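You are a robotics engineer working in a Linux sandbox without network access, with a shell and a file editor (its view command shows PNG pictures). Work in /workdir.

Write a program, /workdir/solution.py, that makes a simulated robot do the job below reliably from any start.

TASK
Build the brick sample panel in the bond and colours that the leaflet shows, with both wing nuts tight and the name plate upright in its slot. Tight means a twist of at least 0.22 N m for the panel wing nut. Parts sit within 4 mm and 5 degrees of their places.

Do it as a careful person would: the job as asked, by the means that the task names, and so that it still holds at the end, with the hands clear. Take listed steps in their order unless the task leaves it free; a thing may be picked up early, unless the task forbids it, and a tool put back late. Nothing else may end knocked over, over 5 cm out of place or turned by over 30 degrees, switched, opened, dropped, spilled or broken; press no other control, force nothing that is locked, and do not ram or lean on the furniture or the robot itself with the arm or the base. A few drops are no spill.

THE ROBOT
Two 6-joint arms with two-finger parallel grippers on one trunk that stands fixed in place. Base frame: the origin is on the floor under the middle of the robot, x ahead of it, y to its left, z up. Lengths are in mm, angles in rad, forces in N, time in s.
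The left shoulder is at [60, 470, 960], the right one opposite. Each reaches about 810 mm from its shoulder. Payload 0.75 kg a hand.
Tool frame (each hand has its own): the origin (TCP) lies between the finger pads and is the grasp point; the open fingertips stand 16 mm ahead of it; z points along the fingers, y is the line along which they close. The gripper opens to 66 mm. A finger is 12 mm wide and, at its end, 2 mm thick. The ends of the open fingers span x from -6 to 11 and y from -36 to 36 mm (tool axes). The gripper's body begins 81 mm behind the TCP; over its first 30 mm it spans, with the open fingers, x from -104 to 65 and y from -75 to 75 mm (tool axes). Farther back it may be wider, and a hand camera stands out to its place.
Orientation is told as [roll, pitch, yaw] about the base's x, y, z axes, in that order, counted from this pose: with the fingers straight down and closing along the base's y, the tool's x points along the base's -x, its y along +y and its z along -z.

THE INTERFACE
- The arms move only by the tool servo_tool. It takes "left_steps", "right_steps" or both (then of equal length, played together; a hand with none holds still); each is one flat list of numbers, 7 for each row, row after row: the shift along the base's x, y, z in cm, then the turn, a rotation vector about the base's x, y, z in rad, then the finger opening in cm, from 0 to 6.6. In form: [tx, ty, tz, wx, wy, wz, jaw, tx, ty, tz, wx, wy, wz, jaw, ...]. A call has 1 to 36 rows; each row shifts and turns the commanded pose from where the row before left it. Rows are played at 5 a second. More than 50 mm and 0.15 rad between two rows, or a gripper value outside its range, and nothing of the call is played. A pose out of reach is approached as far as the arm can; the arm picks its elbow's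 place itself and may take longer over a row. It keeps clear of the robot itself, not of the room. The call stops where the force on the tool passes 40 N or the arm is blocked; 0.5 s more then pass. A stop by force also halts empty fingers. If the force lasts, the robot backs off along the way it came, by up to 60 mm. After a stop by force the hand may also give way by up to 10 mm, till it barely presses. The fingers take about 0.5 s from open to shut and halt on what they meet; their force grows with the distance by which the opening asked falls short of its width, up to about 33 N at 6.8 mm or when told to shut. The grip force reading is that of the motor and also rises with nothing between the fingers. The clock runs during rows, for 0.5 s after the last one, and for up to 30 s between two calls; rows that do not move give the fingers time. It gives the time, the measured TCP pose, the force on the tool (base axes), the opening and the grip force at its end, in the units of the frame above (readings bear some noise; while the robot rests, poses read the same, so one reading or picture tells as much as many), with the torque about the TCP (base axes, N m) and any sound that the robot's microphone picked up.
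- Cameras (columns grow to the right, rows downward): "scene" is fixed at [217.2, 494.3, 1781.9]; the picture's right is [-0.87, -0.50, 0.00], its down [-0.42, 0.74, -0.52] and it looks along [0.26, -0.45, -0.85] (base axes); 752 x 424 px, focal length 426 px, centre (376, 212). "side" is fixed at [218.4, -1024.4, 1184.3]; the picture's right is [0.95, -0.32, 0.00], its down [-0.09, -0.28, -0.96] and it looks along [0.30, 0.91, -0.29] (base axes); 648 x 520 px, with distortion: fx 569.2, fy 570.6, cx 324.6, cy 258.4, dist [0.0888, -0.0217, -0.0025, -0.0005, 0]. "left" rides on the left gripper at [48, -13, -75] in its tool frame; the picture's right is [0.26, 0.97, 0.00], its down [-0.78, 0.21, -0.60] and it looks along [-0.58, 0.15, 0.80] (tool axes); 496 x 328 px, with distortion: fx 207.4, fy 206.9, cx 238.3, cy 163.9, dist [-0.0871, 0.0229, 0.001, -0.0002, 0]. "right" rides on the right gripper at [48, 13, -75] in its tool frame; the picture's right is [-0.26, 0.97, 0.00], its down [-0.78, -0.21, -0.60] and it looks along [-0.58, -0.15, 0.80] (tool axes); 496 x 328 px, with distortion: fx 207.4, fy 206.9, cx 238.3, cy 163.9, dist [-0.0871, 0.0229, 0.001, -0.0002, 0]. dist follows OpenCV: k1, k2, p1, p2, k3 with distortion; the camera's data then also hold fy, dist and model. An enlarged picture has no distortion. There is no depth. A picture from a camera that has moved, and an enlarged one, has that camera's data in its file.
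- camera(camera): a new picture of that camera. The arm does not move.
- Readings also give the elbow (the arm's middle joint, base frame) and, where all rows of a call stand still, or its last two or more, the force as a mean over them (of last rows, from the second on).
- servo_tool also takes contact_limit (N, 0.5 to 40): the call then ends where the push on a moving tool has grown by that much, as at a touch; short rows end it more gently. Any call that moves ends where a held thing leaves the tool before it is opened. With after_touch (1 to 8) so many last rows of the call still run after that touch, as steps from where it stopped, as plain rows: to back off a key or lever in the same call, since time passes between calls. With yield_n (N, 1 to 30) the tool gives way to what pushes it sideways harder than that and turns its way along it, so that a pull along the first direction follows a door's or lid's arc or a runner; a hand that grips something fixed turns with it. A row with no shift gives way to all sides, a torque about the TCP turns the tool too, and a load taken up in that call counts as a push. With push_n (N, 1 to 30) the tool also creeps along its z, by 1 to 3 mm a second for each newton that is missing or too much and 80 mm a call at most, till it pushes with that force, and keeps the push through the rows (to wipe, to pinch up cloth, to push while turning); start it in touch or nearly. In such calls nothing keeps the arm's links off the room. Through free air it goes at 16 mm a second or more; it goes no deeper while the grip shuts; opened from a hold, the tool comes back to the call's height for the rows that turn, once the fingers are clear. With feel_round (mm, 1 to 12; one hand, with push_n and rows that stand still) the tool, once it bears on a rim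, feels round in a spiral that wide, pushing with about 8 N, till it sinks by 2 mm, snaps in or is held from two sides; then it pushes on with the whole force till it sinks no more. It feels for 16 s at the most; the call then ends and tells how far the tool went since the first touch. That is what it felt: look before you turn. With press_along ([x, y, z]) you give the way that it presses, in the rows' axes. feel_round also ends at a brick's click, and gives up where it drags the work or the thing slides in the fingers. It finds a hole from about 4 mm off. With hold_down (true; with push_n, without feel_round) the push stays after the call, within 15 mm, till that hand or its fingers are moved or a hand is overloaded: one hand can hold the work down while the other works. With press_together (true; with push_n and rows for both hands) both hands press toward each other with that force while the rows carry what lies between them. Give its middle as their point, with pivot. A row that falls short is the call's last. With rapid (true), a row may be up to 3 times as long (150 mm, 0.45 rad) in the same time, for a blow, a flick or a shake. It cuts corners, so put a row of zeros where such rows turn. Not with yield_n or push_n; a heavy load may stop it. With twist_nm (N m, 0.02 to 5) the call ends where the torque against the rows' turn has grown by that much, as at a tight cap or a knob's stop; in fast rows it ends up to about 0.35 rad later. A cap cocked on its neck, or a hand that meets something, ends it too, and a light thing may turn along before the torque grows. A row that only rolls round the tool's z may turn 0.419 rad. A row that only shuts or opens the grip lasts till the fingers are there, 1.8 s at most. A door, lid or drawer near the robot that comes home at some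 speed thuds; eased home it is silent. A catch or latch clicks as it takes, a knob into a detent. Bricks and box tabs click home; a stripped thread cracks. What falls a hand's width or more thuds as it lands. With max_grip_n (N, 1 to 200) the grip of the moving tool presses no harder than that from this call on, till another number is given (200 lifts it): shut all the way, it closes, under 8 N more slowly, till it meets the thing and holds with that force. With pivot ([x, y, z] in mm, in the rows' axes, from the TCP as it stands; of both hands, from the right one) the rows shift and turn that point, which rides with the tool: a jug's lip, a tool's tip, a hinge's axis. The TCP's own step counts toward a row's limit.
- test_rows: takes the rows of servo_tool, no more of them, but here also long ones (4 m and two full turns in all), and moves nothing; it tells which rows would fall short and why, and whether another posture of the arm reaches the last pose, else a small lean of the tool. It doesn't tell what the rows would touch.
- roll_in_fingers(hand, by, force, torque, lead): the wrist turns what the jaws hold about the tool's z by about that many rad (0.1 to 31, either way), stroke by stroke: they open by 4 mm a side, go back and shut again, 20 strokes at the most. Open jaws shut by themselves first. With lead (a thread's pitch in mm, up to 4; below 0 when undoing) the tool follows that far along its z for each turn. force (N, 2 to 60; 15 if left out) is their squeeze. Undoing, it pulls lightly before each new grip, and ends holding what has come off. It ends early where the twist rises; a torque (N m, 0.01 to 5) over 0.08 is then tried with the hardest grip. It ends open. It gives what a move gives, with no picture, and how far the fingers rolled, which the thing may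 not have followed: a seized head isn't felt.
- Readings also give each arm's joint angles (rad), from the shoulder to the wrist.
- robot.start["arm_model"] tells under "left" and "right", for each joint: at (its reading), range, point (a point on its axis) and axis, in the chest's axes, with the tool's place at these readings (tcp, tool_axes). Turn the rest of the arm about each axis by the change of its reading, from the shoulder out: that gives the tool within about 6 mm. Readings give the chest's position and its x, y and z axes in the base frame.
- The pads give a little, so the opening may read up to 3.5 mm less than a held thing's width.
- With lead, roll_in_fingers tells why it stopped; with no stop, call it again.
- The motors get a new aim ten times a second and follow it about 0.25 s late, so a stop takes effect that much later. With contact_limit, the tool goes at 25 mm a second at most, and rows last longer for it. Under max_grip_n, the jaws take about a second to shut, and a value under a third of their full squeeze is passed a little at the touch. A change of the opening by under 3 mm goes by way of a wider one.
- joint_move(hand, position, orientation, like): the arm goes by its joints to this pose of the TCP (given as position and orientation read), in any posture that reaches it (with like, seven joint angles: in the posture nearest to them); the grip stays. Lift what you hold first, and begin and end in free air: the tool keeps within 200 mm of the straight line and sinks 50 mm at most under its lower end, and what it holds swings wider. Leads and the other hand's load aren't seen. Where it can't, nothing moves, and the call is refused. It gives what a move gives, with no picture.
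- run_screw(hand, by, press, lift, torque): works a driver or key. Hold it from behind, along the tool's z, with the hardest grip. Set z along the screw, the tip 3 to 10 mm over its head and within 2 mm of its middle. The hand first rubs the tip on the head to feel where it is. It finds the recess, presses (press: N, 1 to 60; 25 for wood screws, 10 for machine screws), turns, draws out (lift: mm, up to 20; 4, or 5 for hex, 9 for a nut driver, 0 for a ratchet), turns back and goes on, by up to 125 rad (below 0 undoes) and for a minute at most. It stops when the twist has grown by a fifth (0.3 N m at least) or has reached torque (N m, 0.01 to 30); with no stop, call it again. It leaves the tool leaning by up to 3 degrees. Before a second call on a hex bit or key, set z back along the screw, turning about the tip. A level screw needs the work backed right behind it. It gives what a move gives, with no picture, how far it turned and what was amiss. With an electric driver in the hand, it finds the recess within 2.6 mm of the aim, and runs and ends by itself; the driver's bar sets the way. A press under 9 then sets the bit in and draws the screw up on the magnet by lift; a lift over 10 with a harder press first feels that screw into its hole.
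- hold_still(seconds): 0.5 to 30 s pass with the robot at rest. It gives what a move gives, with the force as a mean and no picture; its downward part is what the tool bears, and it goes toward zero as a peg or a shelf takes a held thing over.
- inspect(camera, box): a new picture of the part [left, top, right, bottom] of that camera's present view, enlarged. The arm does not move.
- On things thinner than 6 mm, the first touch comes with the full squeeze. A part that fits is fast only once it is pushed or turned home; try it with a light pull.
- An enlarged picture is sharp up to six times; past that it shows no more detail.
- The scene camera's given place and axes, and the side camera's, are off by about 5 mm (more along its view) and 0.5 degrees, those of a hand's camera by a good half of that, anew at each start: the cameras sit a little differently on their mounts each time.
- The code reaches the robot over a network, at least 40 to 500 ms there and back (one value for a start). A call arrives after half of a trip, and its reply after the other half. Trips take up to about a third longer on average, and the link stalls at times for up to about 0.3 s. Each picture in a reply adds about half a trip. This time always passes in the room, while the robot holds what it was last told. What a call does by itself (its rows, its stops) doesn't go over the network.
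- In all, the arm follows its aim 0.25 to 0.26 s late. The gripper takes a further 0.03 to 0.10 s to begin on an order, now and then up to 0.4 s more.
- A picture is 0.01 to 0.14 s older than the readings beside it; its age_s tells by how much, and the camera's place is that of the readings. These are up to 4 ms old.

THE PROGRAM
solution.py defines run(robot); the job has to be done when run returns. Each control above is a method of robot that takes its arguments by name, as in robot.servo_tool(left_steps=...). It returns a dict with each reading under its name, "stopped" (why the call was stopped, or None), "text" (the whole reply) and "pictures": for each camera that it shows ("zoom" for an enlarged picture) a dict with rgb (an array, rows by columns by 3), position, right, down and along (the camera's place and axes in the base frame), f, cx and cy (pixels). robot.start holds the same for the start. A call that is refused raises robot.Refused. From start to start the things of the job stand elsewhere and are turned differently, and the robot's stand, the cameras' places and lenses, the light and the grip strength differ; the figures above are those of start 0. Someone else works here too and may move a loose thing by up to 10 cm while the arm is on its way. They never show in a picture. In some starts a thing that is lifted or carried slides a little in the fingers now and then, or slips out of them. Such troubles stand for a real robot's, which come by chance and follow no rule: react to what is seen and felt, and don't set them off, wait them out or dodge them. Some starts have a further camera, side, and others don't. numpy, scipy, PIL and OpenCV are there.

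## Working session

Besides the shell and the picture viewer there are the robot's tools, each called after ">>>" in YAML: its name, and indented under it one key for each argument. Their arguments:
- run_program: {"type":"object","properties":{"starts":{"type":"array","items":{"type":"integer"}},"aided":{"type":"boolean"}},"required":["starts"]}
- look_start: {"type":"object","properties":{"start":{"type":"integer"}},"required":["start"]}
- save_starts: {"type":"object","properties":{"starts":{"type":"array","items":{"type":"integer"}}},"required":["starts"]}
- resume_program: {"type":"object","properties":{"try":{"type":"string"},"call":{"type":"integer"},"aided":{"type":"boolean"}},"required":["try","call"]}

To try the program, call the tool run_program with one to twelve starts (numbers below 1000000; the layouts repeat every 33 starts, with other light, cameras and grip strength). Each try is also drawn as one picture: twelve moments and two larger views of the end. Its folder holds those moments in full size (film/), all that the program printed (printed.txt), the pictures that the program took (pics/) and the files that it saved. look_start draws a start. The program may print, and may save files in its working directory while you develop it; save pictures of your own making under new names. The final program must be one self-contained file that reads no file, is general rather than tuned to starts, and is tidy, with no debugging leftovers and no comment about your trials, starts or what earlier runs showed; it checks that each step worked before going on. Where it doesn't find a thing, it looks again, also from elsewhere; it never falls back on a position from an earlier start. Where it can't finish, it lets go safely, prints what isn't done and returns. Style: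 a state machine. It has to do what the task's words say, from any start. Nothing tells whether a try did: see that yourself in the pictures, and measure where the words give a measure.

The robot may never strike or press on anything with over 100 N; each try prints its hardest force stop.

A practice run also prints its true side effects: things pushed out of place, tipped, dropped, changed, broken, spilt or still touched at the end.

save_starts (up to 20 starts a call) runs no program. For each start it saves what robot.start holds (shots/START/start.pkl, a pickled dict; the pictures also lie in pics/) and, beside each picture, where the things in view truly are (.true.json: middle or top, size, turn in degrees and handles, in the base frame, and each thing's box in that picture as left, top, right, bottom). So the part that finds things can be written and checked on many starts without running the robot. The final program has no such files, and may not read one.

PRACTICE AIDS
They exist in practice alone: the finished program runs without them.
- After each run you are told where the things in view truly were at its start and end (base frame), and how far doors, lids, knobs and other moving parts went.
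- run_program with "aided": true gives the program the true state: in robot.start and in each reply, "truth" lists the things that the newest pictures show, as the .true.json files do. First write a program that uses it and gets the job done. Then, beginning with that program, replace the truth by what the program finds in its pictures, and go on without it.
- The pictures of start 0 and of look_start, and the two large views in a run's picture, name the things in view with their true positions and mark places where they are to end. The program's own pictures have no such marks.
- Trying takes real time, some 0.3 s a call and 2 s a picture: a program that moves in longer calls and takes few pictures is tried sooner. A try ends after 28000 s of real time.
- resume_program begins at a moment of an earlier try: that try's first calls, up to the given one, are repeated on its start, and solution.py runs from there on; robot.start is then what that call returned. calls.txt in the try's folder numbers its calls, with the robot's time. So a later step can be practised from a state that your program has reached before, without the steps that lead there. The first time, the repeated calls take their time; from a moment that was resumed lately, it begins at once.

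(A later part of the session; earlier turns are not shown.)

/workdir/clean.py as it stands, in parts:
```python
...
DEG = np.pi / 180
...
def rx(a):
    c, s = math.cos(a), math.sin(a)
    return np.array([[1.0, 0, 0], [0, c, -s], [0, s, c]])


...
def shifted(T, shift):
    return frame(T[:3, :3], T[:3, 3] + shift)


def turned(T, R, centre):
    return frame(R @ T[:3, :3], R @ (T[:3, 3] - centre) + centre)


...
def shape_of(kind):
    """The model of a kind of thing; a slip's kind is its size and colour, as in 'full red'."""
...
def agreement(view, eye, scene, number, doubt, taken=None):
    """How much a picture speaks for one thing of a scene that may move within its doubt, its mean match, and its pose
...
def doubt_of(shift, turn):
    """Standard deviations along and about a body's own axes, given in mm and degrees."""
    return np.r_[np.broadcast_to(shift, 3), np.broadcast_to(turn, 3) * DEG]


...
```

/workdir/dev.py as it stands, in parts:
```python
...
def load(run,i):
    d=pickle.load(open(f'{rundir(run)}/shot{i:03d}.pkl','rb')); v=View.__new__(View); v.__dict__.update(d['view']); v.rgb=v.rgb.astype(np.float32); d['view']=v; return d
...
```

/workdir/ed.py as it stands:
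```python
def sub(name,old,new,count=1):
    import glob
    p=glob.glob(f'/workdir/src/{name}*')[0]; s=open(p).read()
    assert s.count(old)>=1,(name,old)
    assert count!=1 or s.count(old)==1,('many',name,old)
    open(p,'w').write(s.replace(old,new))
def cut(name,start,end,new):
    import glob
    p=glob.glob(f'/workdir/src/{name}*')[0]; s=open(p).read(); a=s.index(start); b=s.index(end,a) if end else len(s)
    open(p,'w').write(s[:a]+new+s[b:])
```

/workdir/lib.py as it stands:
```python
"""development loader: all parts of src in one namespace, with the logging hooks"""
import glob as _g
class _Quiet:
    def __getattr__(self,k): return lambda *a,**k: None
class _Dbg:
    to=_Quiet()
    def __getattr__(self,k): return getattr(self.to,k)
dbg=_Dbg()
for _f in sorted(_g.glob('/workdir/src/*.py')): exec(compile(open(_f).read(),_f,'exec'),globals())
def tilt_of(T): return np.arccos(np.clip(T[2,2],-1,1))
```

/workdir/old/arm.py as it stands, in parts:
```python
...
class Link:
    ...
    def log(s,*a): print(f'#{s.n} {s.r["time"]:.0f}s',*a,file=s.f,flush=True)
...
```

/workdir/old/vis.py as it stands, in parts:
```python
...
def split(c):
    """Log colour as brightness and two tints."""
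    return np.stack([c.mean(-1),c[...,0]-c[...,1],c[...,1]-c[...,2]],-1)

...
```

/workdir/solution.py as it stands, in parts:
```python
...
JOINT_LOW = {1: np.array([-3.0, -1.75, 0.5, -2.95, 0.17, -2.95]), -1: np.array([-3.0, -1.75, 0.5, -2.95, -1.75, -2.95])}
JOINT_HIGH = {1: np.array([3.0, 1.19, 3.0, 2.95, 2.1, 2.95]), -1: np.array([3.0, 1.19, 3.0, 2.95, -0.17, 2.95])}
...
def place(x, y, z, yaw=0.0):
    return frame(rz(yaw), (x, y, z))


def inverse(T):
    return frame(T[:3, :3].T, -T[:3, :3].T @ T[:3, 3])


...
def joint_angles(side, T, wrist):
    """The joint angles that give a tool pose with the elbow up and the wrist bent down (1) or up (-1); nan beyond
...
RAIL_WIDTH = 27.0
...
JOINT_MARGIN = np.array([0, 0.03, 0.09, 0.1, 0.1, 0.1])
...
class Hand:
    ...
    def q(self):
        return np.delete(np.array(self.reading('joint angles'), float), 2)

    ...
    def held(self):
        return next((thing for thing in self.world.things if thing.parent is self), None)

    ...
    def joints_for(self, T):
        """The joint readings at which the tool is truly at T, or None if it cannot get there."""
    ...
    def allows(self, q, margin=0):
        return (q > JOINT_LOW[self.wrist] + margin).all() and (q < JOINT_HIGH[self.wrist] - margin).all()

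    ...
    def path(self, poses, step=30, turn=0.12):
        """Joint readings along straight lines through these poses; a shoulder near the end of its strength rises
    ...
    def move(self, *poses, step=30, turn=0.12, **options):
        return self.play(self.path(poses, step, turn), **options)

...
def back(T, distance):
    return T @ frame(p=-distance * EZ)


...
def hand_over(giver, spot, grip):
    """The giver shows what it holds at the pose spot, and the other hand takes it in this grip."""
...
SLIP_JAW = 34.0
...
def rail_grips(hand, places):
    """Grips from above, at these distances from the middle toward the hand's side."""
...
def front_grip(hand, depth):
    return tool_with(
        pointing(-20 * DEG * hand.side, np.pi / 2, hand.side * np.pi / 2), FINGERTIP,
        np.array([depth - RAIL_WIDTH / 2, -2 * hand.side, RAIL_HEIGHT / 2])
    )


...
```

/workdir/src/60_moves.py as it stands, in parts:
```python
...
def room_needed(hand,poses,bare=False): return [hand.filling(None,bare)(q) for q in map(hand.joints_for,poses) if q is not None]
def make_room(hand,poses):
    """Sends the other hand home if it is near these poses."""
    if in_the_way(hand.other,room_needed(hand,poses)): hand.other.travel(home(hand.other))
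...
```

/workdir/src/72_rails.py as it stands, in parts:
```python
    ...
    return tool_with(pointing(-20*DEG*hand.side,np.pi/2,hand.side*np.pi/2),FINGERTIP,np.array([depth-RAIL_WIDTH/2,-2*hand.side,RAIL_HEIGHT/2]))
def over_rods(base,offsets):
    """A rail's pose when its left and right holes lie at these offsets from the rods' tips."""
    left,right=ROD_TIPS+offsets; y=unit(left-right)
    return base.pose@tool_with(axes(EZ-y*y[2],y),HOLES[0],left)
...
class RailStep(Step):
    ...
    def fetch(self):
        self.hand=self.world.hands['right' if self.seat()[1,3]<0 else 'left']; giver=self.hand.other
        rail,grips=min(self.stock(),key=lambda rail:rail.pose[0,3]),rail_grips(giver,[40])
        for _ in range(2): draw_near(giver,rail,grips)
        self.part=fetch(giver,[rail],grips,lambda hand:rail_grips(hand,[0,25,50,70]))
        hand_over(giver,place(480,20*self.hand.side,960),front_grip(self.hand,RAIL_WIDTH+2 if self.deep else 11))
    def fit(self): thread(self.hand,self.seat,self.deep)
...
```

```bash
cd /workdir && cp -r src /tmp/src_067 && grep -n "back(hand.pose\|back(giver.pose\|back(here\|back(self.hand.pose" src/*.py | cut -c1-230; cat src/74_plate.py; cat t17.py | head -80
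```

```text
src/65_handling.py:79:        why=hand.move(lifted(hand) if skew_of(grip)<25*DEG else back(hand.pose,60),step=20,touch=len(poses)>1)
src/65_handling.py:134:    hand.grip(jaw); hand.move(back(hand.pose,50),step=20,touch=True); world.look(hand.name); dbg.true(thing,'put')
src/65_handling.py:224:    giver.grip(min(OPEN,jaw_for(thing,given)+5)); giver.move(back(giver.pose,60),step=20); world.look(giver.name); world.look(taker.name); dbg.true(thing,'taken')
src/70_slips.py:121:        hand.move(back(hand.pose,35),step=15,jaw=SLIP_JAW)
src/72_rails.py:70:    hand.load=MASS['rail']; caught=hand.move(back(here,28),back(here,50),step=7,touch=True); hand.load=0.
src/72_rails.py:72:        if caught: caught=hand.move(shifted(back(hand.pose,40),[0,aside,3]),step=12,touch=True)
src/74_plate.py:81:        hand.move(back(hand.pose,35),step=12,touch=True)
src/74_plate.py:106:        hand.move(back(hand.pose,35),step=12,touch=True)
src/76_nuts.py:62:        hand.grip(54); hand.move(back(hand.pose,45),step=15,touch=True); self.look(); dbg.say('nut',nut.pose[:3,3]-tip,tilt_of(nut.pose)/DEG,nut.match)
src/76_nuts.py:76:        hand.move(back(hand.pose,60),step=20); bend_wrist(hand,1,SWING_JAW)
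src/80_job.py:79:    if hand.clearance()(hand.q)<10: hand.move(back(hand.pose,40),step=15,touch=True)
# The name plate. The panel leaves no room for an upright hand, so the plate goes into the mouth of its slot
# leaning and with one corner first; the near finger then stands it up, and it drops in.
PLATE_DIP,FORK,FORK_DEPTH=4*DEG,14.,9.
def plate_grips(hand,tilts,along,depth):
    return [top_grip(PLATE_HEIGHT,depth,-hand.side*tilt*DEG,-hand.side*camera_side,along*hand.side) for tilt in tilts for camera_side in (1,-1)]
def pick_from_holder(hand,plate):
    """Takes the plate with the least lean that reaches it, and draws it out upright, so that it does not wedge."""
    for lean,upright in itertools.product(np.array([0,5,10,12,14,17])*DEG,plate_grips(hand,(30,25,35),36,12)):
        grip=turned(upright,ry(-lean),(PLATE_HEIGHT-6)*EZ); T=plate.pose@grip
        if hand.room_at([T,back(T,30),back(T,60),shifted(T,20*EZ)],jaw_for(plate,grip),[plate],0.3)>2:
            return pick(hand,plate,grip,[[1,0,6],[-15*np.tan(lean),0,18]])
    raise Trouble('the name plate cannot be reached')
def find_foot(hand,plate):
    """Makes sure which long edge of a fallen plate is its foot: the one beside the blank strip."""
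    middle=middle_of(plate); watch(hand,apply(plate.pose,plate.shape.corners),middle+[-110,0,200],[]); view=hand.world.look(hand.name,middle,150)
    def brightness(height):
        strip=list(itertools.product([-PLATE_THICK/2],range(-36,37),range(height-2,height+3)))
        return view.sample(view.project(hand.camera.pose,apply(plate.pose,strip))).mean()
    dbg.say('foot',brightness(9),brightness(37))
    if brightness(9)<brightness(37):
        pose=plate.pose@frame(rx(np.pi),PLATE_HEIGHT*EZ); plate.put(pose,lying(1.5,1,pose))

class PlateStep(Step):
    """The hand on the holder's side passes the plate to the other one, which reaches the slot better."""
    def __init__(self,world):
        super().__init__(world,'plate','the name plate'); self.lean=self.grip=None
    def seat(self): return self.world.base.pose@place(SLOT_X,0,FOOT_THICK)
    def leaning(self,lean,x,y,z,dip=0.):
        """The plate's pose when its near lower corner on the right is at x, y, z from the right end of the slot's mouth."""
        return self.seat()@frame(ry(-lean)@rx(dip),(x,y-SLOT_LENGTH/2,z+SLOT_TOP-FOOT_THICK))@frame(p=(PLATE_THICK/2,PLATE_LENGTH/2,0))
    def at(self,x,y,z,dip): return self.leaning(self.lean,x,y,z,dip)@inverse(self.part.local)
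    def corners(self):
        """The x, y and z of both near lower corners, in the same measure."""
        ends=[[-PLATE_THICK/2,y,0] for y in (-PLATE_LENGTH/2,PLATE_LENGTH/2)]
        return (apply(inverse(self.seat())@self.part.pose,ends)-[0,-SLOT_LENGTH/2,SLOT_TOP-FOOT_THICK]).T
    def least_lean(self,grip):
        for lean in np.arange(14,37,2)*DEG:
            poses=[self.leaning(lean,*at)@grip for at in ((2,6,25,PLATE_DIP),(2,6,-4,PLATE_DIP),(-4,-2,-6),(FORK/2-3+34*np.sin(lean),1,-5))]
            if self.hand.room_at(poses,FORK+4,[self.part])>3: return lean
        return np.inf
    def fetch(self):
        self.hand,self.part=self.world.hands['right'],self.stock()[0]; hand,giver,plate=self.hand,self.hand.other,self.part
        grips=sorted((grip for grip in plate_grips(hand,(20,15,25,30),28,13) if self.least_lean(grip)<np.inf),key=self.least_lean)
        if stands(plate.pose): pick_from_holder(giver,plate)
        else: find_foot(giver if middle_of(plate)[1]>-100 else hand,plate); pick_flat(giver,plate,grips)
        pass_on(giver,grips)
    def focus(self): return apply(self.seat(),[0,0,30]),170
    def watch(self):
        middle=apply(self.seat(),[0,0,25]); points=middle+[[0,y,z] for y in (-50,0,50) for z in (0,40)]
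        watch(self.hand.other,points,middle+[-130,130,110],room_needed(self.hand,[self.leaning(self.lean,2,6,z)@self.grip for z in (0,60,120)]))
    def fit(self):
        hand=self.hand; self.grip=inverse(self.part.local); self.lean=self.least_lean(self.grip); dbg.say('lean',self.lean/DEG)
        if self.lean==np.inf: raise Trouble('the name plate cannot be set in with this grip')
        self.watch(); hand.travel(self.at(2,6,25,PLATE_DIP))
        for depth,enough in ((7,2),(8,1.5),(9,0.5),(9,-0.3)):
            self.part.loosen(pad_doubt(inverse(self.part.local),2,1.5)); self.look(); dbg.true(self.part,'hover')
            hand.settle(self.at(2,6,6,PLATE_DIP),tolerance=1,tries=3); self.look(); self.land(depth); x,_,z=self.corners()
            if z.max()<-enough and x.min()>-5: return self.stand_up()
            hand.move(self.at(0,3,15,PLATE_DIP),step=6,touch=True)
        raise Trouble('the name plate does not go into its slot')
    def land(self,depth):
        """Draws the low corner into the slot and against its end, and then lets the other corner down."""
        hand=self.hand
        hand.move(self.at(2,6,3-depth,PLATE_DIP),self.at(-4,6,-depth,PLATE_DIP),step=3,touch=True); dbg.say('corner',self.corners()); dbg.state(hand)
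        hand.move(self.at(-4,-3,-depth,PLATE_DIP),step=3,touch=True); dbg.say('slid',self.corners()); dbg.state(hand)
        hand.move(self.at(-4,-2,-depth,-0.5*DEG),step=3,turn=0.02,touch=True); dbg.say('level',self.corners()); dbg.state(hand)
        self.part.loosen(pad_doubt(inverse(self.part.local),1,1.5)); self.look(); dbg.say('seen',self.corners()); dbg.true(self.part)
    def fork(self,pose,jaw):
        """The tool's pose astride the plate in this pose, such that at this opening the tip of the near pad touches it."""
        corner=np.array([TIP_X0 if self.grip[2,0]>0 else TIP_X1,0,TIP_Z]); R=(self.leaning(self.lean,0,0,0)@self.grip)[:3,:3]
        return tool_with(R,corner-np.sign(self.grip[0,1])*jaw/2*EY,apply(pose,[-PLATE_THICK/2,apply(self.grip,corner)[1],PLATE_HEIGHT-FORK_DEPTH]))
    def snug(self):
        """The opening at which the leaning fingers touch both faces of the upright plate."""
        return PLATE_THICK*np.cos(self.lean)+FORK_DEPTH*np.sin(self.lean)
    def stand_up(self):
        hand=self.hand; self.grip=inverse(self.part.local); here=hand.pose; ahead=shifted(here,3*here[:3,1]*np.sign(here[0,1]))
        let_go(hand,self.seat(),doubt_of((0.5,1,2),(1.5,5,0.5)),self.world.base)
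        hand.trace([here,ahead,ahead],[5,FORK,FORK]); hand.move(self.fork(self.seat(),FORK),step=3,touch=True)
        self.spot(); dbg.true(self.part,'dropped')
        if self.misfit()[0][2]<2.5: self.straighten(0)
        hand.move(back(hand.pose,35),step=12,touch=True)
    def straighten(self,beyond):
        """The slot has play, so the fingers close in on the plate from both sides, with its top this far beyond its place."""
        hand,snug=self.hand,self.snug(); target=self.fork(self.seat()@place(beyond,0,0),snug)
        hand.settle(target,[FINGERTIP],0.6); dbg.say('miss',apply(hand.pose,FINGERTIP)-apply(target,FINGERTIP))
        hand.grip(snug+0.5); dbg.snap(self.world,hand.other.name,*self.focus()); dbg.true(self.part,'between'); hand.grip(snug+10)
    def spot(self):
        """Tells from two pictures how the plate sits: upright, leaning or riding on an end of the slot."""
        world,seat,watcher=self.world,self.seat(),self.hand.other; doubt=doubt_of((0.4,1,0.7),(0.7,2.5,0.3))
        poses=[seat]+[seat@frame(ry(k*6*DEG),-0.5*k*EX) for k in (-1,1)]+[seat@frame(rx(k*7*DEG),(0,2*k,6)) for k in (-1,1)]
        self.part.put(seat,doubt/2,world.base)
        world.locate(self.part,poses,doubt,{watcher.name:world.picture(watcher.name,*self.focus()),self.hand.name:world.picture(self.hand.name)})
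    def check(self):
        self.spot()
        return super().check()
    def sits(self,shift,turn): return norm(shift)<3.5 and norm(turn)<1.8*DEG
    def push_along(self,hand):
        """Pushes the plate off that end of the slot which is on this hand's side."""
        nudge(hand,apply(self.part.pose,[[6,hand.side*(PLATE_LENGTH/2+distance),PLATE_HEIGHT/2] for distance in (20,12,-6)]),[self.part])
    def mend(self):
        hand,turn=self.hand,self.misfit()[1]
        if abs(turn[0])>3*DEG: return self.push_along(hand.other if turn[0]>0 else hand)
        self.watch(); astride=self.fork(self.part.pose,self.snug())
        hand.travel(back(astride,25),self.snug()+10,ignore=[self.part]); hand.settle(back(astride,20),tolerance=1.2,tries=2)
        hand.move(astride,step=6,touch=True); self.look(); self.straighten(-0.6*self.mends*np.sign(turn[1]))
        hand.move(back(hand.pose,35),step=12,touch=True)
from dev import *
import sys,io,contextlib
offline(True)
def spin(s):
    s.hand.play(s.arc(SWING)); s.hand.play(s.arc(-SWING)); s.part.put(s.seat(),doubt_of(0.2,0.2),s.world.base); return False
def tighten(s): s.hand.play(s.arc(-SWING)); return True
NutStep.spin,NutStep.tighten=spin,tighten
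said=[]
dbg.to.say=lambda *a: said.append(a)
for n in map(int,sys.argv[1:]):
    t0=time.time(); dbg.to.t=0; dbg.to.looks=0; said.clear()
    r=Fake(n); r.Refused=KeyError; job=Job(r); w=job.world; populate(w,r.truth)
    if len(loose(w,['nut']))<2: w.add('nut',place(672,292,740,0.6) if n%2 else place(530,450,740,-0.6),lying(1,1))
    Job.survey=lambda j:j.choose; Job.start=lambda j:j.choose
    print('=====',n,dict(missing(w)),w.base.pose[:2,3]); job.run()
    print(f'sim {dbg.to.t:.0f} looks {dbg.to.looks} cpu {time.time()-t0:.0f} picks',sum(a[0]=='pick' for a in said),[a[1] for a in said if a[0]=='pick' and (a[1]=='DRAW' or a[-1]>4)],flush=True)
```

View /workdir/runs/067_start28/film.png

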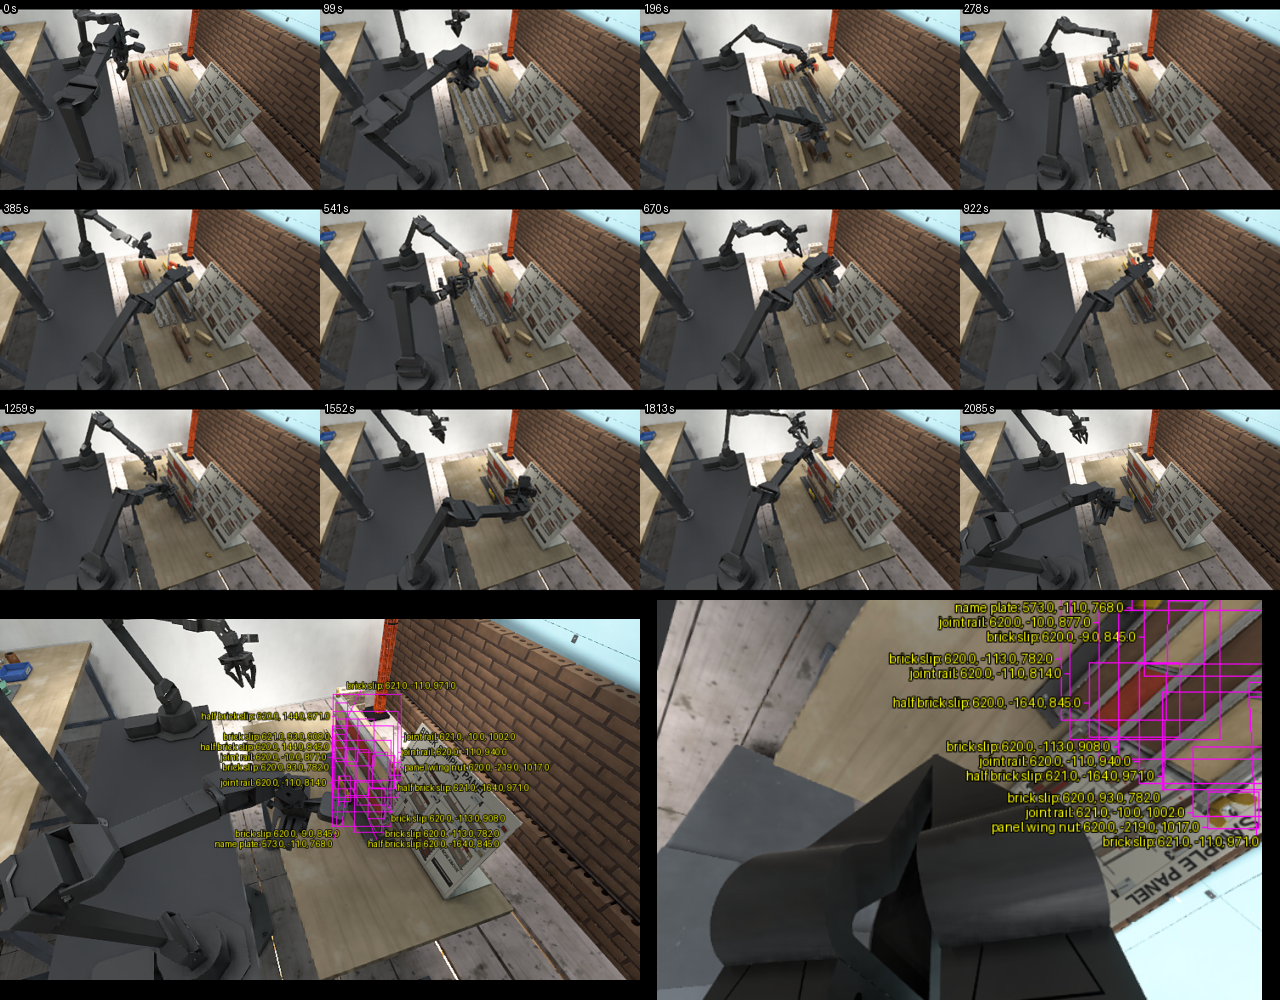

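```bash
cd /workdir && cat > /tmp/e1.py <<'EOF'
import sys; sys.path.insert(0,'/workdir')
from ed import *
sub('60','def make_room(hand,poses):','''def withdraw(hand,distance,**options):
    """Draws the tool back along its fingers, as far as the arm reaches."""
    poses=[back(hand.pose,part*distance) for part in np.linspace(0.1,1,10)]
    reached=list(itertools.takewhile(lambda T:hand.joints_for(T) is not None,poses))
    if reached: hand.move(reached[-1],**options)
def make_room(hand,poses):''')
sub('65','hand.move(back(hand.pose,50),step=20,touch=True)','withdraw(hand,50,step=20,touch=True)')
sub('65','giver.move(back(giver.pose,60),step=20)','withdraw(giver,60,step=20)')
sub('70','hand.move(back(hand.pose,35),step=15,jaw=SLIP_JAW)','withdraw(hand,35,step=15,jaw=SLIP_JAW)')
import re,glob
for f in glob.glob('/workdir/src/7[46]*.py')+glob.glob('/workdir/src/80*.py'):
    s=open(f).read(); s=re.sub(r'hand\.move\(back\(hand\.pose,(\d+)\),',r'withdraw(hand,\1,',s); open(f,'w').write(s)
sub('72','''        hand_over(giver,place(480,20*self.hand.side,960),front_grip(self.hand,RAIL_WIDTH+2 if self.deep else 11))''',
'''        hand_over(giver,showing_place(giver),front_grip(self.hand,RAIL_WIDTH+2 if self.deep else 11))''')
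sub('72','def over_rods(base,offsets):','''def showing_place(giver):
    """Where the giver shows its rail: in front of the panel, and nearer and lower if the hand could not draw back from there."""
    for nearer in range(0,61,10):
        spot=place(480-nearer,-20*giver.side,960-nearer/2); q=giver.joints_for(back(spot@inverse(giver.held.local),60))
        if q is not None and giver.allows(q,JOINT_MARGIN): break
    return spot
def over_rods(base,offsets):''')
EOF
python3 /tmp/e1.py && grep -n "withdraw(" src/*.py | cut -c1-160 && python3 build.py solution.py && cat > /tmp/t31.py <<'EOF'
import json,sys; sys.path.insert(0,'/workdir')
from solution import *
class H: side=1
class R: side=-1
for i,g in enumerate(rail_grips(H,[40])):
    for nearer in range(0,61,10):
        spot=place(480-nearer,-20,960-nearer/2); q=joint_angles(1,back(spot@g,60),1)
        if (q>JOINT_LOW[1]+JOINT_MARGIN).all() and (q<JOINT_HIGH[1]-JOINT_MARGIN).all(): break
    print(i,nearer,q.round(2),joint_angles(1,spot@g,1).round(2),'taker',[joint_angles(-1,back(spot@front_grip(R,11),b),1).round(2) for b in (0,110)])
EOF
python3 /tmp/t31.py; ls runs/067_start28/pics | grep png | sed -n '640,900p' | tr '\n' ' ' | sed 's/.png//g'; cat mont.py
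```

```text
src/60_moves.py:44:def withdraw(hand,distance,**options):
src/65_handling.py:134:    hand.grip(jaw); withdraw(hand,50,step=20,touch=True); world.look(hand.name); dbg.true(thing,'put')
src/65_handling.py:224:    giver.grip(min(OPEN,jaw_for(thing,given)+5)); withdraw(giver,60,step=20); world.look(giver.name); world.look(taker.name); dbg.true(th
src/70_slips.py:121:        withdraw(hand,35,step=15,jaw=SLIP_JAW)
src/74_plate.py:81:        withdraw(hand,35,step=12,touch=True)
src/74_plate.py:106:        withdraw(hand,35,step=12,touch=True)
src/76_nuts.py:62:        hand.grip(54); withdraw(hand,45,step=15,touch=True); self.look(); dbg.say('nut',nut.pose[:3,3]-tip,tilt_of(nut.pose)/DEG,nut.match)
src/76_nuts.py:76:        withdraw(hand,60,step=20); bend_wrist(hand,1,SWING_JAW)
src/80_job.py:79:    if hand.clearance()(hand.q)<10: withdraw(hand,40,step=15,touch=True)
3627 lines; too long: []
0 0 [0.63 0.62 0.85 0.42 1.37 2.18] [0.68 0.7  0.87 0.42 1.25 2.18] taker [array([ 1.06,  0.6 ,  1.73, -2.24,  0.99,  0.97]), array([ 1.26,  0.44,  2.06, -2.13,  1.2 ,  1.04])]
1 0 [ 0.64  0.64  0.79  0.42  1.39 -0.94] [ 0.69  0.72  0.82  0.42  1.27 -0.94] taker [array([ 1.06,  0.6 ,  1.73, -2.24,  0.99,  0.97]), array([ 1.26,  0.44,  2.06, -2.13,  1.2 ,  1.04])]
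2 0 [0.57 0.51 1.12 0.63 1.17 1.99] [0.63 0.62 1.08 0.63 1.07 2.  ] taker [array([ 1.06,  0.6 ,  1.73, -2.24,  0.99,  0.97]), array([ 1.26,  0.44,  2.06, -2.13,  1.2 ,  1.04])]
3 0 [ 0.58  0.53  1.08  0.62  1.18 -1.13] [ 0.64  0.63  1.05  0.62  1.08 -1.12] taker [array([ 1.06,  0.6 ,  1.73, -2.24,  0.99,  0.97]), array([ 1.26,  0.44,  2.06, -2.13,  1.2 ,  1.04])]
4 0 [0.54 0.48 1.22 0.75 1.1  1.87] [0.61 0.6  1.17 0.76 1.   1.88] taker [array([ 1.06,  0.6 ,  1.73, -2.24,  0.99,  0.97]), array([ 1.26,  0.44,  2.06, -2.13,  1.2 ,  1.04])]
5 0 [ 0.55  0.49  1.19  0.74  1.11 -1.24] [ 0.62  0.61  1.14  0.74  1.02 -1.23] taker [array([ 1.06,  0.6 ,  1.73, -2.24,  0.99,  0.97]), array([ 1.26,  0.44,  2.06, -2.13,  1.2 ,  1.04])]
6 20 [0.72 0.7  0.67 0.26 1.54 2.31] [0.75 0.74 0.78 0.26 1.38 2.3 ] taker [array([ 1.1 ,  0.6 ,  1.77, -2.23,  1.04,  0.99]), array([ 1.32,  0.45,  2.09, -2.09,  1.24,  1.06])]
7 20 [ 0.73  0.74  0.59  0.26  1.57 -0.81] [ 0.76  0.77  0.72  0.25  1.41 -0.82] taker [array([ 1.1 ,  0.6 ,  1.77, -2.23,  1.04,  0.99]), array([ 1.32,  0.45,  2.09, -2.09,  1.24,  1.06])]
8 60 [0.84 0.72 0.66 0.12 1.63 2.42] [0.85 0.73 0.84 0.12 1.44 2.41] taker [array([ 1.19,  0.62,  1.84, -2.18,  1.14,  1.03]), array([ 1.43,  0.5 ,  2.11, -2.  ,  1.33,  1.09])]
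9 60 [ 0.84  0.76  0.58  0.12  1.67 -0.71] [ 0.86  0.76  0.78  0.11  1.47 -0.72] taker [array([ 1.19,  0.62,  1.84, -2.18,  1.14,  1.03]), array([ 1.43,  0.5 ,  2.11, -2.  ,  1.33,  1.09])]
import sys, cv2, numpy as np
def mont(files, out, cols=2, scale=1.0, rot=False, label=True):
    ims=[]
    for f in files:
        im=cv2.imread(f) if isinstance(f,str) else f
        if rot: im=im[::-1,::-1].copy()
        if scale!=1: im=cv2.resize(im,None,fx=scale,fy=scale,interpolation=cv2.INTER_CUBIC if scale>1 else cv2.INTER_AREA)
        if label and isinstance(f,str): cv2.putText(im,f.split('/')[-1][:-4],(3,12),0,0.45,(0,255,255),1)
        ims.append(im)
    h=max(i.shape[0] for i in ims); w=max(i.shape[1] for i in ims)
    rows=(len(ims)+cols-1)//cols
    M=np.zeros((rows*h,cols*w,3),np.uint8)
    for k,i in enumerate(ims):
        M[k//cols*h:k//cols*h+i.shape[0],k%cols*w:k%cols*w+i.shape[1]]=i
    cv2.imwrite(out,M)
if __name__=='__main__':
    a=sys.argv
    mont(a[5:],a[1],int(a[2]),float(a[3]),a[4]=='r')
```

```bash
cd /workdir && python3 - <<'EOF'
import glob,json,os
fs=sorted(glob.glob('runs/067_start28/pics/*.json'),key=lambda f:int(os.path.basename(f).split('_')[0]))
for f in fs:
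    n=int(os.path.basename(f).split('_')[0])
    if 715<n<1040:
        d=json.load(open(f)); print(os.path.basename(f)[:-5],[round(v) for v in d['position']],end=' | ')
EOF
```

```text
717_zoom [424, 122, 886] | 718_right [519, -23, 885] | 721_zoom [424, 122, 886] | 722_right [516, -28, 913] | 726_zoom [424, 122, 886] | 727_right [516, -27, 893] | 731_zoom [424, 123, 886] | 732_right [513, -23, 883] | 734_zoom [424, 123, 885] | 735_right [514, -32, 900] | 739_zoom [424, 123, 885] | 740_right [517, -30, 888] | 744_zoom [424, 123, 885] | 745_right [514, -23, 883] | 747_zoom [424, 123, 885] | 748_right [515, -30, 900] | 751_zoom [424, 123, 885] | 752_right [518, -28, 890] | 757_zoom [424, 123, 885] | 758_right [513, -22, 882] | 760_zoom [424, 123, 885] | 761_right [515, -29, 901] | 764_zoom [424, 123, 885] | 765_right [519, -28, 891] | 769_zoom [424, 123, 885] | 770_right [514, -21, 882] | 773_zoom [424, 123, 885] | 774_right [518, -26, 912] | 777_zoom [424, 123, 885] | 778_right [517, -31, 890] | 782_zoom [424, 123, 885] | 783_right [513, -26, 882] | 785_zoom [424, 123, 885] | 786_right [515, -32, 899] | 790_zoom [424, 123, 885] | 791_right [516, -30, 888] | 795_zoom [424, 123, 885] | 796_right [514, -24, 882] | 798_zoom [424, 123, 885] | 799_right [515, -33, 900] | 803_zoom [424, 123, 885] | 804_right [518, -30, 891] | 809_zoom [424, 123, 885] | 810_right [513, -24, 880] | 812_zoom [424, 123, 885] | 813_right [515, -29, 900] | 817_zoom [424, 123, 885] | 818_right [518, -25, 890] | 822_zoom [424, 123, 885] | 823_right [513, -20, 881] | 826_right [419, -10, 902] | 827_zoom [228, -787, 1595] | 832_right [421, -20, 926] | 835_zoom [228, -787, 1595] | 836_zoom [228, -787, 1595] | 837_zoom [228, -787, 1595] | 838_zoom [228, -787, 1595] | 840_left [420, 73, 925] | 842_left [420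, 71, 898] | 852_left [429, 40, 984] | 853_right [414, -41, 1050] | 854_zoom [228, -787, 1595] | 856_right [421, -29, 1020] | 860_left [429, 39, 988] | 864_left [414, 70, 1038] | 865_right [428, -20, 992] | 868_zoom [419, 122, 886] | 869_right [520, -35, 910] | 873_zoom [418, 122, 885] | 874_right [518, -30, 894] | 878_zoom [418, 122, 884] | 879_right [516, -24, 883] | 882_zoom [418, 122, 884] | 883_right [537, -24, 883] | 891_zoom [418, 123, 883] | 892_right [517, -33, 914] | 893_zoom [418, 123, 883] | 894_right [517, -33, 914] | 896_zoom [369, 63, 852] | 897_right [516, -33, 916] | 903_zoom [447, 117, 889] | 904_right [529, -26, 883] | 913_zoom [447, 117, 891] | 914_right [516, -35, 911] | 915_zoom [447, 117, 891] | 916_right [516, -35, 911] | 918_zoom [374, 59, 871] | 919_right [515, -35, 912] | 924_zoom [448, 116, 887] | 925_right [534, -25, 882] | 933_zoom [448, 116, 888] | 934_right [514, -36, 913] | 935_zoom [448, 116, 889] | 936_right [514, -36, 914] | 938_right [469, -554, 819] | 940_right [492, -540, 799] | 946_zoom [482, -46, 1063] | 947_right [549, -285, 1081] | 951_zoom [482, -46, 1063] | 952_right [555, -287, 1065] | 956_zoom [482, -46, 1062] | 957_right [556, -285, 1053] | 961_zoom [482, -46, 1062] | 962_right [494, -192, 1080] | 968_right [490, -265, 1008] | 988_right [574, -283, 996] | 1006_right [576, -285, 990] | 1023_right [575, -284, 992] | 1031_right [578, -285, 988] | 1037_right [558, -173, 990] | 
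```

```bash
cd /workdir && P=runs/067_start28/pics; python3 mont.py v/a.png 3 0.9 - $P/726_zoom.png $P/731_zoom.png $P/732_right.png $P/769_zoom.png $P/809_zoom.png $P/822_zoom.png $P/878_zoom.png $P/879_right.png $P/935_zoom.png; (OMP_NUM_THREADS=1 python3 t17.py 4 8 2>&1 | tail)
```

```text
===== 4 {} [670. -60.]
sim 644 looks 192 cpu 13 picks 21 ['half red', 'DRAW', 'plate']
===== 8 {} [620. -10.]
sim 625 looks 192 cpu 14 picks 20 ['half red']
```

View /workdir/v/a.png

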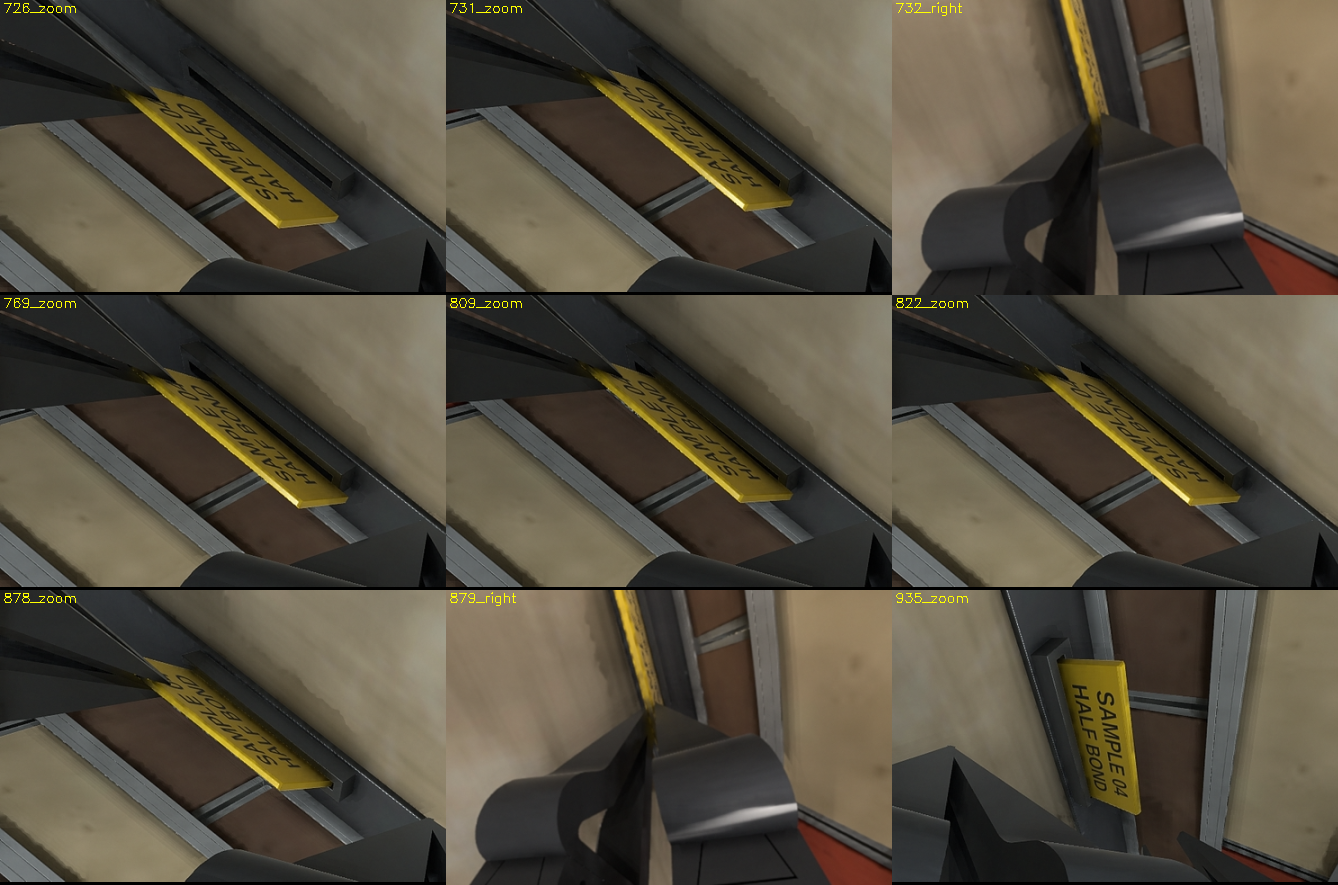

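```bash
cd /workdir; grep -n "def locate" -A28 src/40_world.py; grep -n "def look" -A14 src/40_world.py; sed -n 60,110p dev.py; ls -d runs/06[3-6]*; grep -n "hover" runs/065_start150/log.txt runs/065_start1*/log.txt 2>/dev/null | head -8; ls -t /tmp/t*.py | head
```

```text
128:    def locate(self,thing,poses,doubt,views):
129-        """Takes a thing to be near that pose which the pictures, given by their cameras' names, bear out best; the first is its own."""
130-        number,scene,scores=self.things.index(thing),self.scene(),[]
131-        for pose in poses:
132-            scene[number]=thing.shape,pose
133-            scores.append(sum(agreement(view,self.cameras[name].pose,scene,number,doubt)[0] for name,view in views.items()))
134-        if max(scores)>scores[0]+1.5: thing.put(poses[np.argmax(scores)],doubt,thing.parent); dbg.say('RELOCATED',np.argmax(scores),np.array(scores))
135-        else: thing.loosen(doubt)
136-        seen=[]
137-        for name,view in views.items(): self.learn(name,view); seen.append(thing.match or 0)
138-        thing.match=max(seen); dbg.say('located',thing.kind,np.array(seen)*10)
139-    def obstacles(self,ignore,berth=0.):
140-        """The planes of the solids of all things but these; the parts that are built in count as larger by the berth."""
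141-        def planes(thing): return thing.shape.bounds@inverse(thing.pose)-[0,0,0,berth*(thing.parent is self.base and thing is not self.table)]
142-        return np.vstack([planes(thing) for thing in self.things if thing not in ignore]).astype(np.float32)
90:    def look(self,name,at=None,span=None):
91-        view=self.picture(name,at,span); self.learn(name,view); return view
92-    def align(self,camera,view,wanted,cov):
93-        """Fits the errors, which have this covariance about the filter's mean, to a picture; the filter stays as it is."""
94-        bodies,start,root=self.bodies(),self.mean,np.linalg.cholesky(cov+1e-13*np.eye(len(cov))); x=np.zeros(len(start))
95-        for widths in (None,[2,1.5,1.2,1,0.8],[1.2,0.9,0.7,0.7]):
96-            pieces=Pieces(view,camera.pose,self.scene(),wanted)
97-            if len(pieces)<6:
98-                self.mean=start
99-                return Fit(0.,0.,start,cov,{})
100-            response,J,eye=pieces.response(),np.zeros((len(pieces),len(x))),camera.jacobian()
101-            for i in set(pieces.owner): J[pieces.owner==i]=response[pieces.owner==i]@((bodies[i].jacobian()-eye)@root)
102-            if widths is None:
103-                spread=np.percentile(norm(J),90); at,merit=pieces.steps(int(np.clip(2.5*spread+3,6,50)),8)
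104-                main=np.linalg.eigh(J.T@J)[1].T[::-1][:min(18,len(J))]
def begin(robot):
    w=World(robot); populate(w,robot.start['truth'])
    for h in w.hands.values(): w.learn(h.name,w.lenses[h.name],h.fingers)
    for n in w.lenses: w.learn(n,w.lenses[n])
    for h in w.hands.values(): h.take_over()
    return w,w.hands['left'],w.hands['right']
def last(k=-1): return sorted(glob.glob('/workdir/runs/*'))[k]
def rundir(run): return last() if run=='-' else glob.glob(f'/workdir/runs/{run}*')[0]
def load(run,i):
    d=pickle.load(open(f'{rundir(run)}/shot{i:03d}.pkl','rb')); v=View.__new__(View); v.__dict__.update(d['view']); v.rgb=v.rgb.astype(np.float32); d['view']=v; return d
def draw(view,eye,scene,scale=1.5,edges=True,gain=1,black=False):
    im=cv2.resize(np.clip(view.rgb[:,:,::-1]*gain,0,255).astype(np.uint8),None,fx=scale,fy=scale,interpolation=cv2.INTER_CUBIC if scale>1 else cv2.INTER_AREA)
    if edges:
        p=Pieces(view,eye,scene,range(len(scene)))
        if len(p):
            for n,h,k in zip(p.middle,p.half,matches(*p.steps(4,3))):
                a,b=[tuple((((view.pixel(n+s*h*0.6)+0.5)*scale-0.5)*16).astype(int)) for s in (-1,1)]
                cv2.line(im,a,b,(0,255,0) if k>0.25 else (255,0,255),1,cv2.LINE_AA,4)
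    if black:
        px=np.mgrid[2:view.size[0]:6,2:view.size[1]:6].reshape(2,-1).T; k=cast(scene,eye[:3,3],view.rays(eye,px))[1]
        for kind,col in (('black',(0,128,255)),('paper',(255,128,0))):
            for q in px[k==PAINT[kind]]: cv2.circle(im,tuple((q*scale).astype(int)),1,col,-1)
    return im
class Fake:
    """offline robot that only has a start"""
    def __init__(s,n): s.start=pickle.load(open(f'/workdir/shots/{n}/start.pkl','rb')); s.truth=[]; seen=set(); [ (s.truth.append(t),seen.add(str(t['centre']))) for f in sorted(glob.glob(f'/workdir/shots/{n}/pics/*.true.json')) for t in json.load(open(f))['things'] if str(t['centre']) not in seen]

def offline(quiet=False):
    """no robot: the joints go where they are told, and what is believed is true"""
    class Off(Log):
        def __init__(s): s.n=0; s.t=0; s.truth=None; s.rec=[]; s.w=None; s.looks=0
        def say(s,*a):
            if not quiet: print(f'{s.t:.0f}s',*[f1(x) if isinstance(x,np.ndarray) else round(x,2) if isinstance(x,float) else x for x in a])
        def mark(s,*a): pass
        def snap(s,*a,**k): pass
        def true(s,*a): pass
        def state(s,*a): pass
        def trouble(s,job): print(traceback.format_exc()[-700:])
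        def close(s): pass
    dbg.to=Off()
    def send(h,aims,jaws,**o):
        r=h.world.readings=dict(h.world.readings); dbg.to.t+=0.7+0.2*len(h.rows(aims,jaws)); r['time']+=1; h.aim,h.jaw=aims[-1],jaws[-1]; gap=h.jaw; dbg.to.w=h.world
        for t in h.world.things:
            if t.kind.split()[0] in MASS:
              for at in (FINGERTIP-4*EZ,[TIP_X0,0,TIP_Z-1.5],[TIP_X1,0,TIP_Z-1.5]):
                T=inverse(t.pose)@h.pose; line=apply(T,at+np.arange(-35,35,0.25)[:,None]*EY)
                inside=((line>t.shape.low)&(line<t.shape.high)).all(1)
                if inside[90:190].any(): gap=max(gap,inside.sum()/4,20 if t.kind[:4]=='half' else 0); break
        r[h.name+'_finger_gap']=gap
    def play(h,qs,jaw=None,touch=False,**o):
        aims=list(qs); h.aim=h.q; h.world.readings=dict(h.world.readings); h.world.readings[h.name+'_joint angles']=np.insert(qs[-1],2,0)
runs/063_start100
runs/063_start103
runs/063_start116
runs/063_start132
runs/064_start132
runs/064_start134
runs/064_start138
runs/064_start141
runs/065_start143
runs/065_start145
runs/065_start149
runs/065_start150
runs/066_start141
runs/066_start145
runs/066_start149
runs/066_start151
runs/065_start150/log.txt:115:#32 153s hover full brown est [614.8 92.2 852.2] yaw 0.1 tilt 20.4 | true [613 90 852] 0.0 20
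runs/065_start150/log.txt:144:#56 186s hover full brown est [615.0 -109.2 854.8] yaw -0.3 tilt 18.3 | true [612 -112 856] 0.0 17
runs/065_start150/log.txt:221:#138 290s hover half red est [615.0 142.9 916.4] yaw 0.1 tilt 21.3 | true [614 139 916] 0.0 21
runs/065_start150/log.txt:251:#161 326s hover full buff est [616.9 -16.8 917.2] yaw -0.5 tilt 20.7 | true [615 -21 917] 0.0 20
runs/065_start150/log.txt:297:#209 394s hover half red est [615.9 -156.8 915.0] yaw 0.0 tilt 20.3 | true [614 -162 915] 0.0 20
runs/065_start150/log.txt:376:#293 504s hover full brown est [616.3 95.8 977.6] yaw 0.7 tilt 20.4 | true [615 92 978] 0.0 21
runs/065_start150/log.txt:405:#316 537s hover full brown est [616.1 -107.6 979.0] yaw -0.1 tilt 21.8 | true [614 -112 979] 0.0 22
runs/065_start150/log.txt:496:#408 658s hover half buff est [616.0 144.2 1042.3] yaw 0.4 tilt 19.6 | true [614 140 1043] 0.0 20
/tmp/t31.py
/tmp/t3.py
/tmp/t.py
/tmp/t2.py
```

```bash
cd /workdir && grep -n "def agreement" -A16 src/3*.py; cat > /tmp/t4.py <<'EOF'
import sys; sys.path.insert(0,'/workdir')
from dev import *
import re
from multiprocessing import Pool
def one(a):
    run,i=a; cs=[]
    for k in range(i-3,i+2):
        try: cs.append((k,load(run,k)))
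        except Exception: pass
    pair=[(k,c) for k,c in cs if k<=i][-2:]
    res=[]; t0=time.time()
    c=pair[-1][1]; n=[k for k,(kind,T) in enumerate(c['scene']) if kind=='plate'][0]
    doubt=doubt_of((0.3,2.5,2.5),(2.5,0.7,0.7))
    for turn,y,z in itertools.product((0,-7,7),(0,-5,5,-10,10,-15,15),(0,-5,5)):
        s=0
        for _,c in pair:
            scene=[(shape_of(k),T) for k,T in c['scene']]; P=c['scene'][n][1]
            scene[n]=scene[n][0],P@shifted(turned(np.eye(4),rx(turn*DEG),np.array([0,-28,35])),(0,y,z))
            s+=agreement(c['view'],c['eye'],scene,n,doubt)[0]
        res.append((round(float(s),1),turn,y,z))
    return run,i,[c['cam'] for _,c in pair],res[0],sorted(res)[::-1][:4],round(time.time()-t0,1)
jobs=[]
for f in sorted(glob.glob('/workdir/runs/0[56]*/log.txt'))[-30:]:
    for m in re.finditer(r'^#(\d+) \d+s hover plate',open(f).read(),re.M): jobs.append((f.split('/')[-2],int(m[1])-1))
for r in Pool(4).map(one,jobs[-16:]): print(*r)
EOF
OMP_NUM_THREADS=1 python3 /tmp/t4.py
```

```text
src/30_vision.py:141:def agreement(view,eye,scene,number,doubt,taken=None):
src/30_vision.py-142-    """How much a picture speaks for one thing of a scene that may move within its doubt, its mean match, and its pose then.
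src/30_vision.py-143-    Edges that are taken by other things hardly count."""
src/30_vision.py-144-    T=scene[number][1]; pieces=Pieces(view,eye,scene,[number])
src/30_vision.py-145-    if len(pieces)<4: return 0.,0.,T
src/30_vision.py-146-    if taken: pieces.weight[pieces.lie_on(taken)]*=0.1
src/30_vision.py-147-    J=pieces.response()@adjoint(T)*doubt; spread=np.percentile(norm(J),90); at,merit=pieces.steps(int(np.clip(2.5*spread+2,4,30)),5)
src/30_vision.py-148-    x,_=fit(J,at,merit,pieces.weight,np.zeros(6),[2,1.5,1.2,0.9,0.8],6 if spread>1.5 else 1); move=x*doubt
src/30_vision.py-149-    match=np.average(matches(at,merit,J@x),weights=pieces.weight)
src/30_vision.py-150-    return (match-0.22)*pieces.weight.sum()-0.25*x@x,match,T@frame(rotation(move[3:]),move[:3])multiprocessing.pool.RemoteTraceback: 
"""
Traceback (most recent call last):
  File "/tmp/t4.py", line 12, in one
    c=pair[-1][1]; n=[k for k,(kind,T) in enumerate(c['scene']) if kind=='plate'][0]
      ~~~~^^^^
IndexError: list index out of range
"""

The above exception was the direct cause of the following exception:

Traceback (most recent call last):
  File "/tmp/t4.py", line 25, in <module>
    for r in Pool(4).map(one,jobs[-16:]): print(*r)
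             ~~~~~~~~~~~^^^^^^^^^^^^^^^^
IndexError: list index out of range
```

```bash
cd /workdir && grep -n -B3 "hover plate" runs/065_start150/log.txt | cut -c1-200; ls runs/065_start150 | tail -3; ls runs/065_start150 | wc -l; ls runs/05*/shot001.pkl runs/06*/shot001.pkl
```

```text
706-#620 947s REOPENED left 0.46 0.5
707-#620 947s look 210 left q0.50 n376 x3.5 hand[-0.9 0.0 1.5][0.3 0.5 -0.3] plate[0.6 1.6 -0.5][0.9 0.2 -0.2] m0.52
708-#621 947s look 211 right q0.52 n183 x1.5 hand[0.0 -0.5 0.0][-0.1 0.0 -0.0] plate[0.1 0.0 -0.0][0.0 -0.2 0.0] m0.63
709:#621 947s hover plate est [566.8 -1.0 804.7] yaw 1.9 tilt 28.3 | true [566 -6 803] 2.0 29
--
722-#630 957s  plate est [562.1 -7.2 777.2] yaw 0.0 tilt 29.3 | true [562 -11 774] 0.0 30
723-#632 959s look 216 left q0.52 n354 x1.8 hand[0.2 -0.2 0.8][-0.0 -0.0 -0.0] plate[1.1 0.5 -0.8][-0.7 -0.2 -0.6] m0.60
724-#633 959s look 217 right q0.58 n145 x1.0 hand[-0.3 0.6 1.1][0.1 -0.0 0.0] plate[0.1 0.2 0.0][0.1 -0.0 0.2] m0.64
725:#633 959s hover plate est [562.6 -3.8 794.2] yaw 2.0 tilt 28.4 | true [561 -8 794] 2.0 29
--
738-#641 968s  plate est [562.5 -7.5 777.3] yaw 0.1 tilt 28.9 | true [562 -11 774] 0.0 29
739-#643 971s look 222 left q0.54 n351 x1.8 hand[0.0 -0.1 0.5][0.0 0.0 -0.0] plate[0.5 0.4 -2.6][0.3 0.4 -0.2] m0.61
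740-#644 971s look 223 right q0.59 n143 x0.8 hand[-0.4 0.4 0.1][0.0 0.0 0.0] plate[-0.9 1.0 0.7][0.1 -0.1 0.3] m0.62
741:#644 971s hover plate est [563.2 -3.5 796.2] yaw 2.3 tilt 28.3 | true [562 -8 794] 2.0 28
state0670.pkl
state0783.pkl
state0895.pkl
296
runs/050_start20/shot001.pkl
runs/051_start21/shot001.pkl
runs/052_start22/shot001.pkl
runs/053_start23/shot001.pkl
runs/054_start24/shot001.pkl
runs/054_start25/shot001.pkl
runs/054_start26/shot001.pkl
runs/054_start27/shot001.pkl
runs/055_start26/shot001.pkl
runs/055_start34/shot001.pkl
runs/056_start103/shot001.pkl
runs/056_start106/shot001.pkl
runs/056_start111/shot001.pkl
runs/056_start115/shot001.pkl
runs/057_start106/shot001.pkl
runs/057_start132/shot001.pkl
runs/057_start133/shot001.pkl
runs/057_start134/shot001.pkl
runs/057_start135/shot001.pkl
runs/057_start136/shot001.pkl
runs/057_start137/shot001.pkl
runs/057_start138/shot001.pkl
runs/057_start140/shot001.pkl
runs/057_start141/shot001.pkl
runs/057_start142/shot001.pkl
runs/057_start143/shot001.pkl
runs/058_start106/shot001.pkl
runs/058_start135/shot001.pkl
runs/058_start140/shot001.pkl
runs/058_start142/shot001.pkl
runs/059_start134/shot001.pkl
runs/059_start135/shot001.pkl
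runs/059_start140/shot001.pkl
runs/059_start142/shot001.pkl
runs/060_start100/shot001.pkl
runs/060_start103/shot001.pkl
runs/060_start107/shot001.pkl
runs/060_start111/shot001.pkl
runs/061_start101/shot001.pkl
runs/061_start105/shot001.pkl
runs/061_start107/shot001.pkl
runs/061_start111/shot001.pkl
runs/062_start101/shot001.pkl
runs/062_start103/shot001.pkl
runs/062_start105/shot001.pkl
runs/062_start111/shot001.pkl
runs/063_start100/shot001.pkl
runs/063_start103/shot001.pkl
runs/063_start116/shot001.pkl
runs/063_start132/shot001.pkl
runs/064_start132/shot001.pkl
runs/064_start134/shot001.pkl
runs/064_start138/shot001.pkl
runs/064_start141/shot001.pkl
runs/065_start143/shot001.pkl
runs/065_start145/shot001.pkl
runs/065_start149/shot001.pkl
runs/065_start150/shot001.pkl
runs/066_start141/shot001.pkl
runs/066_start145/shot001.pkl
runs/066_start149/shot001.pkl
runs/066_start151/shot001.pkl
```

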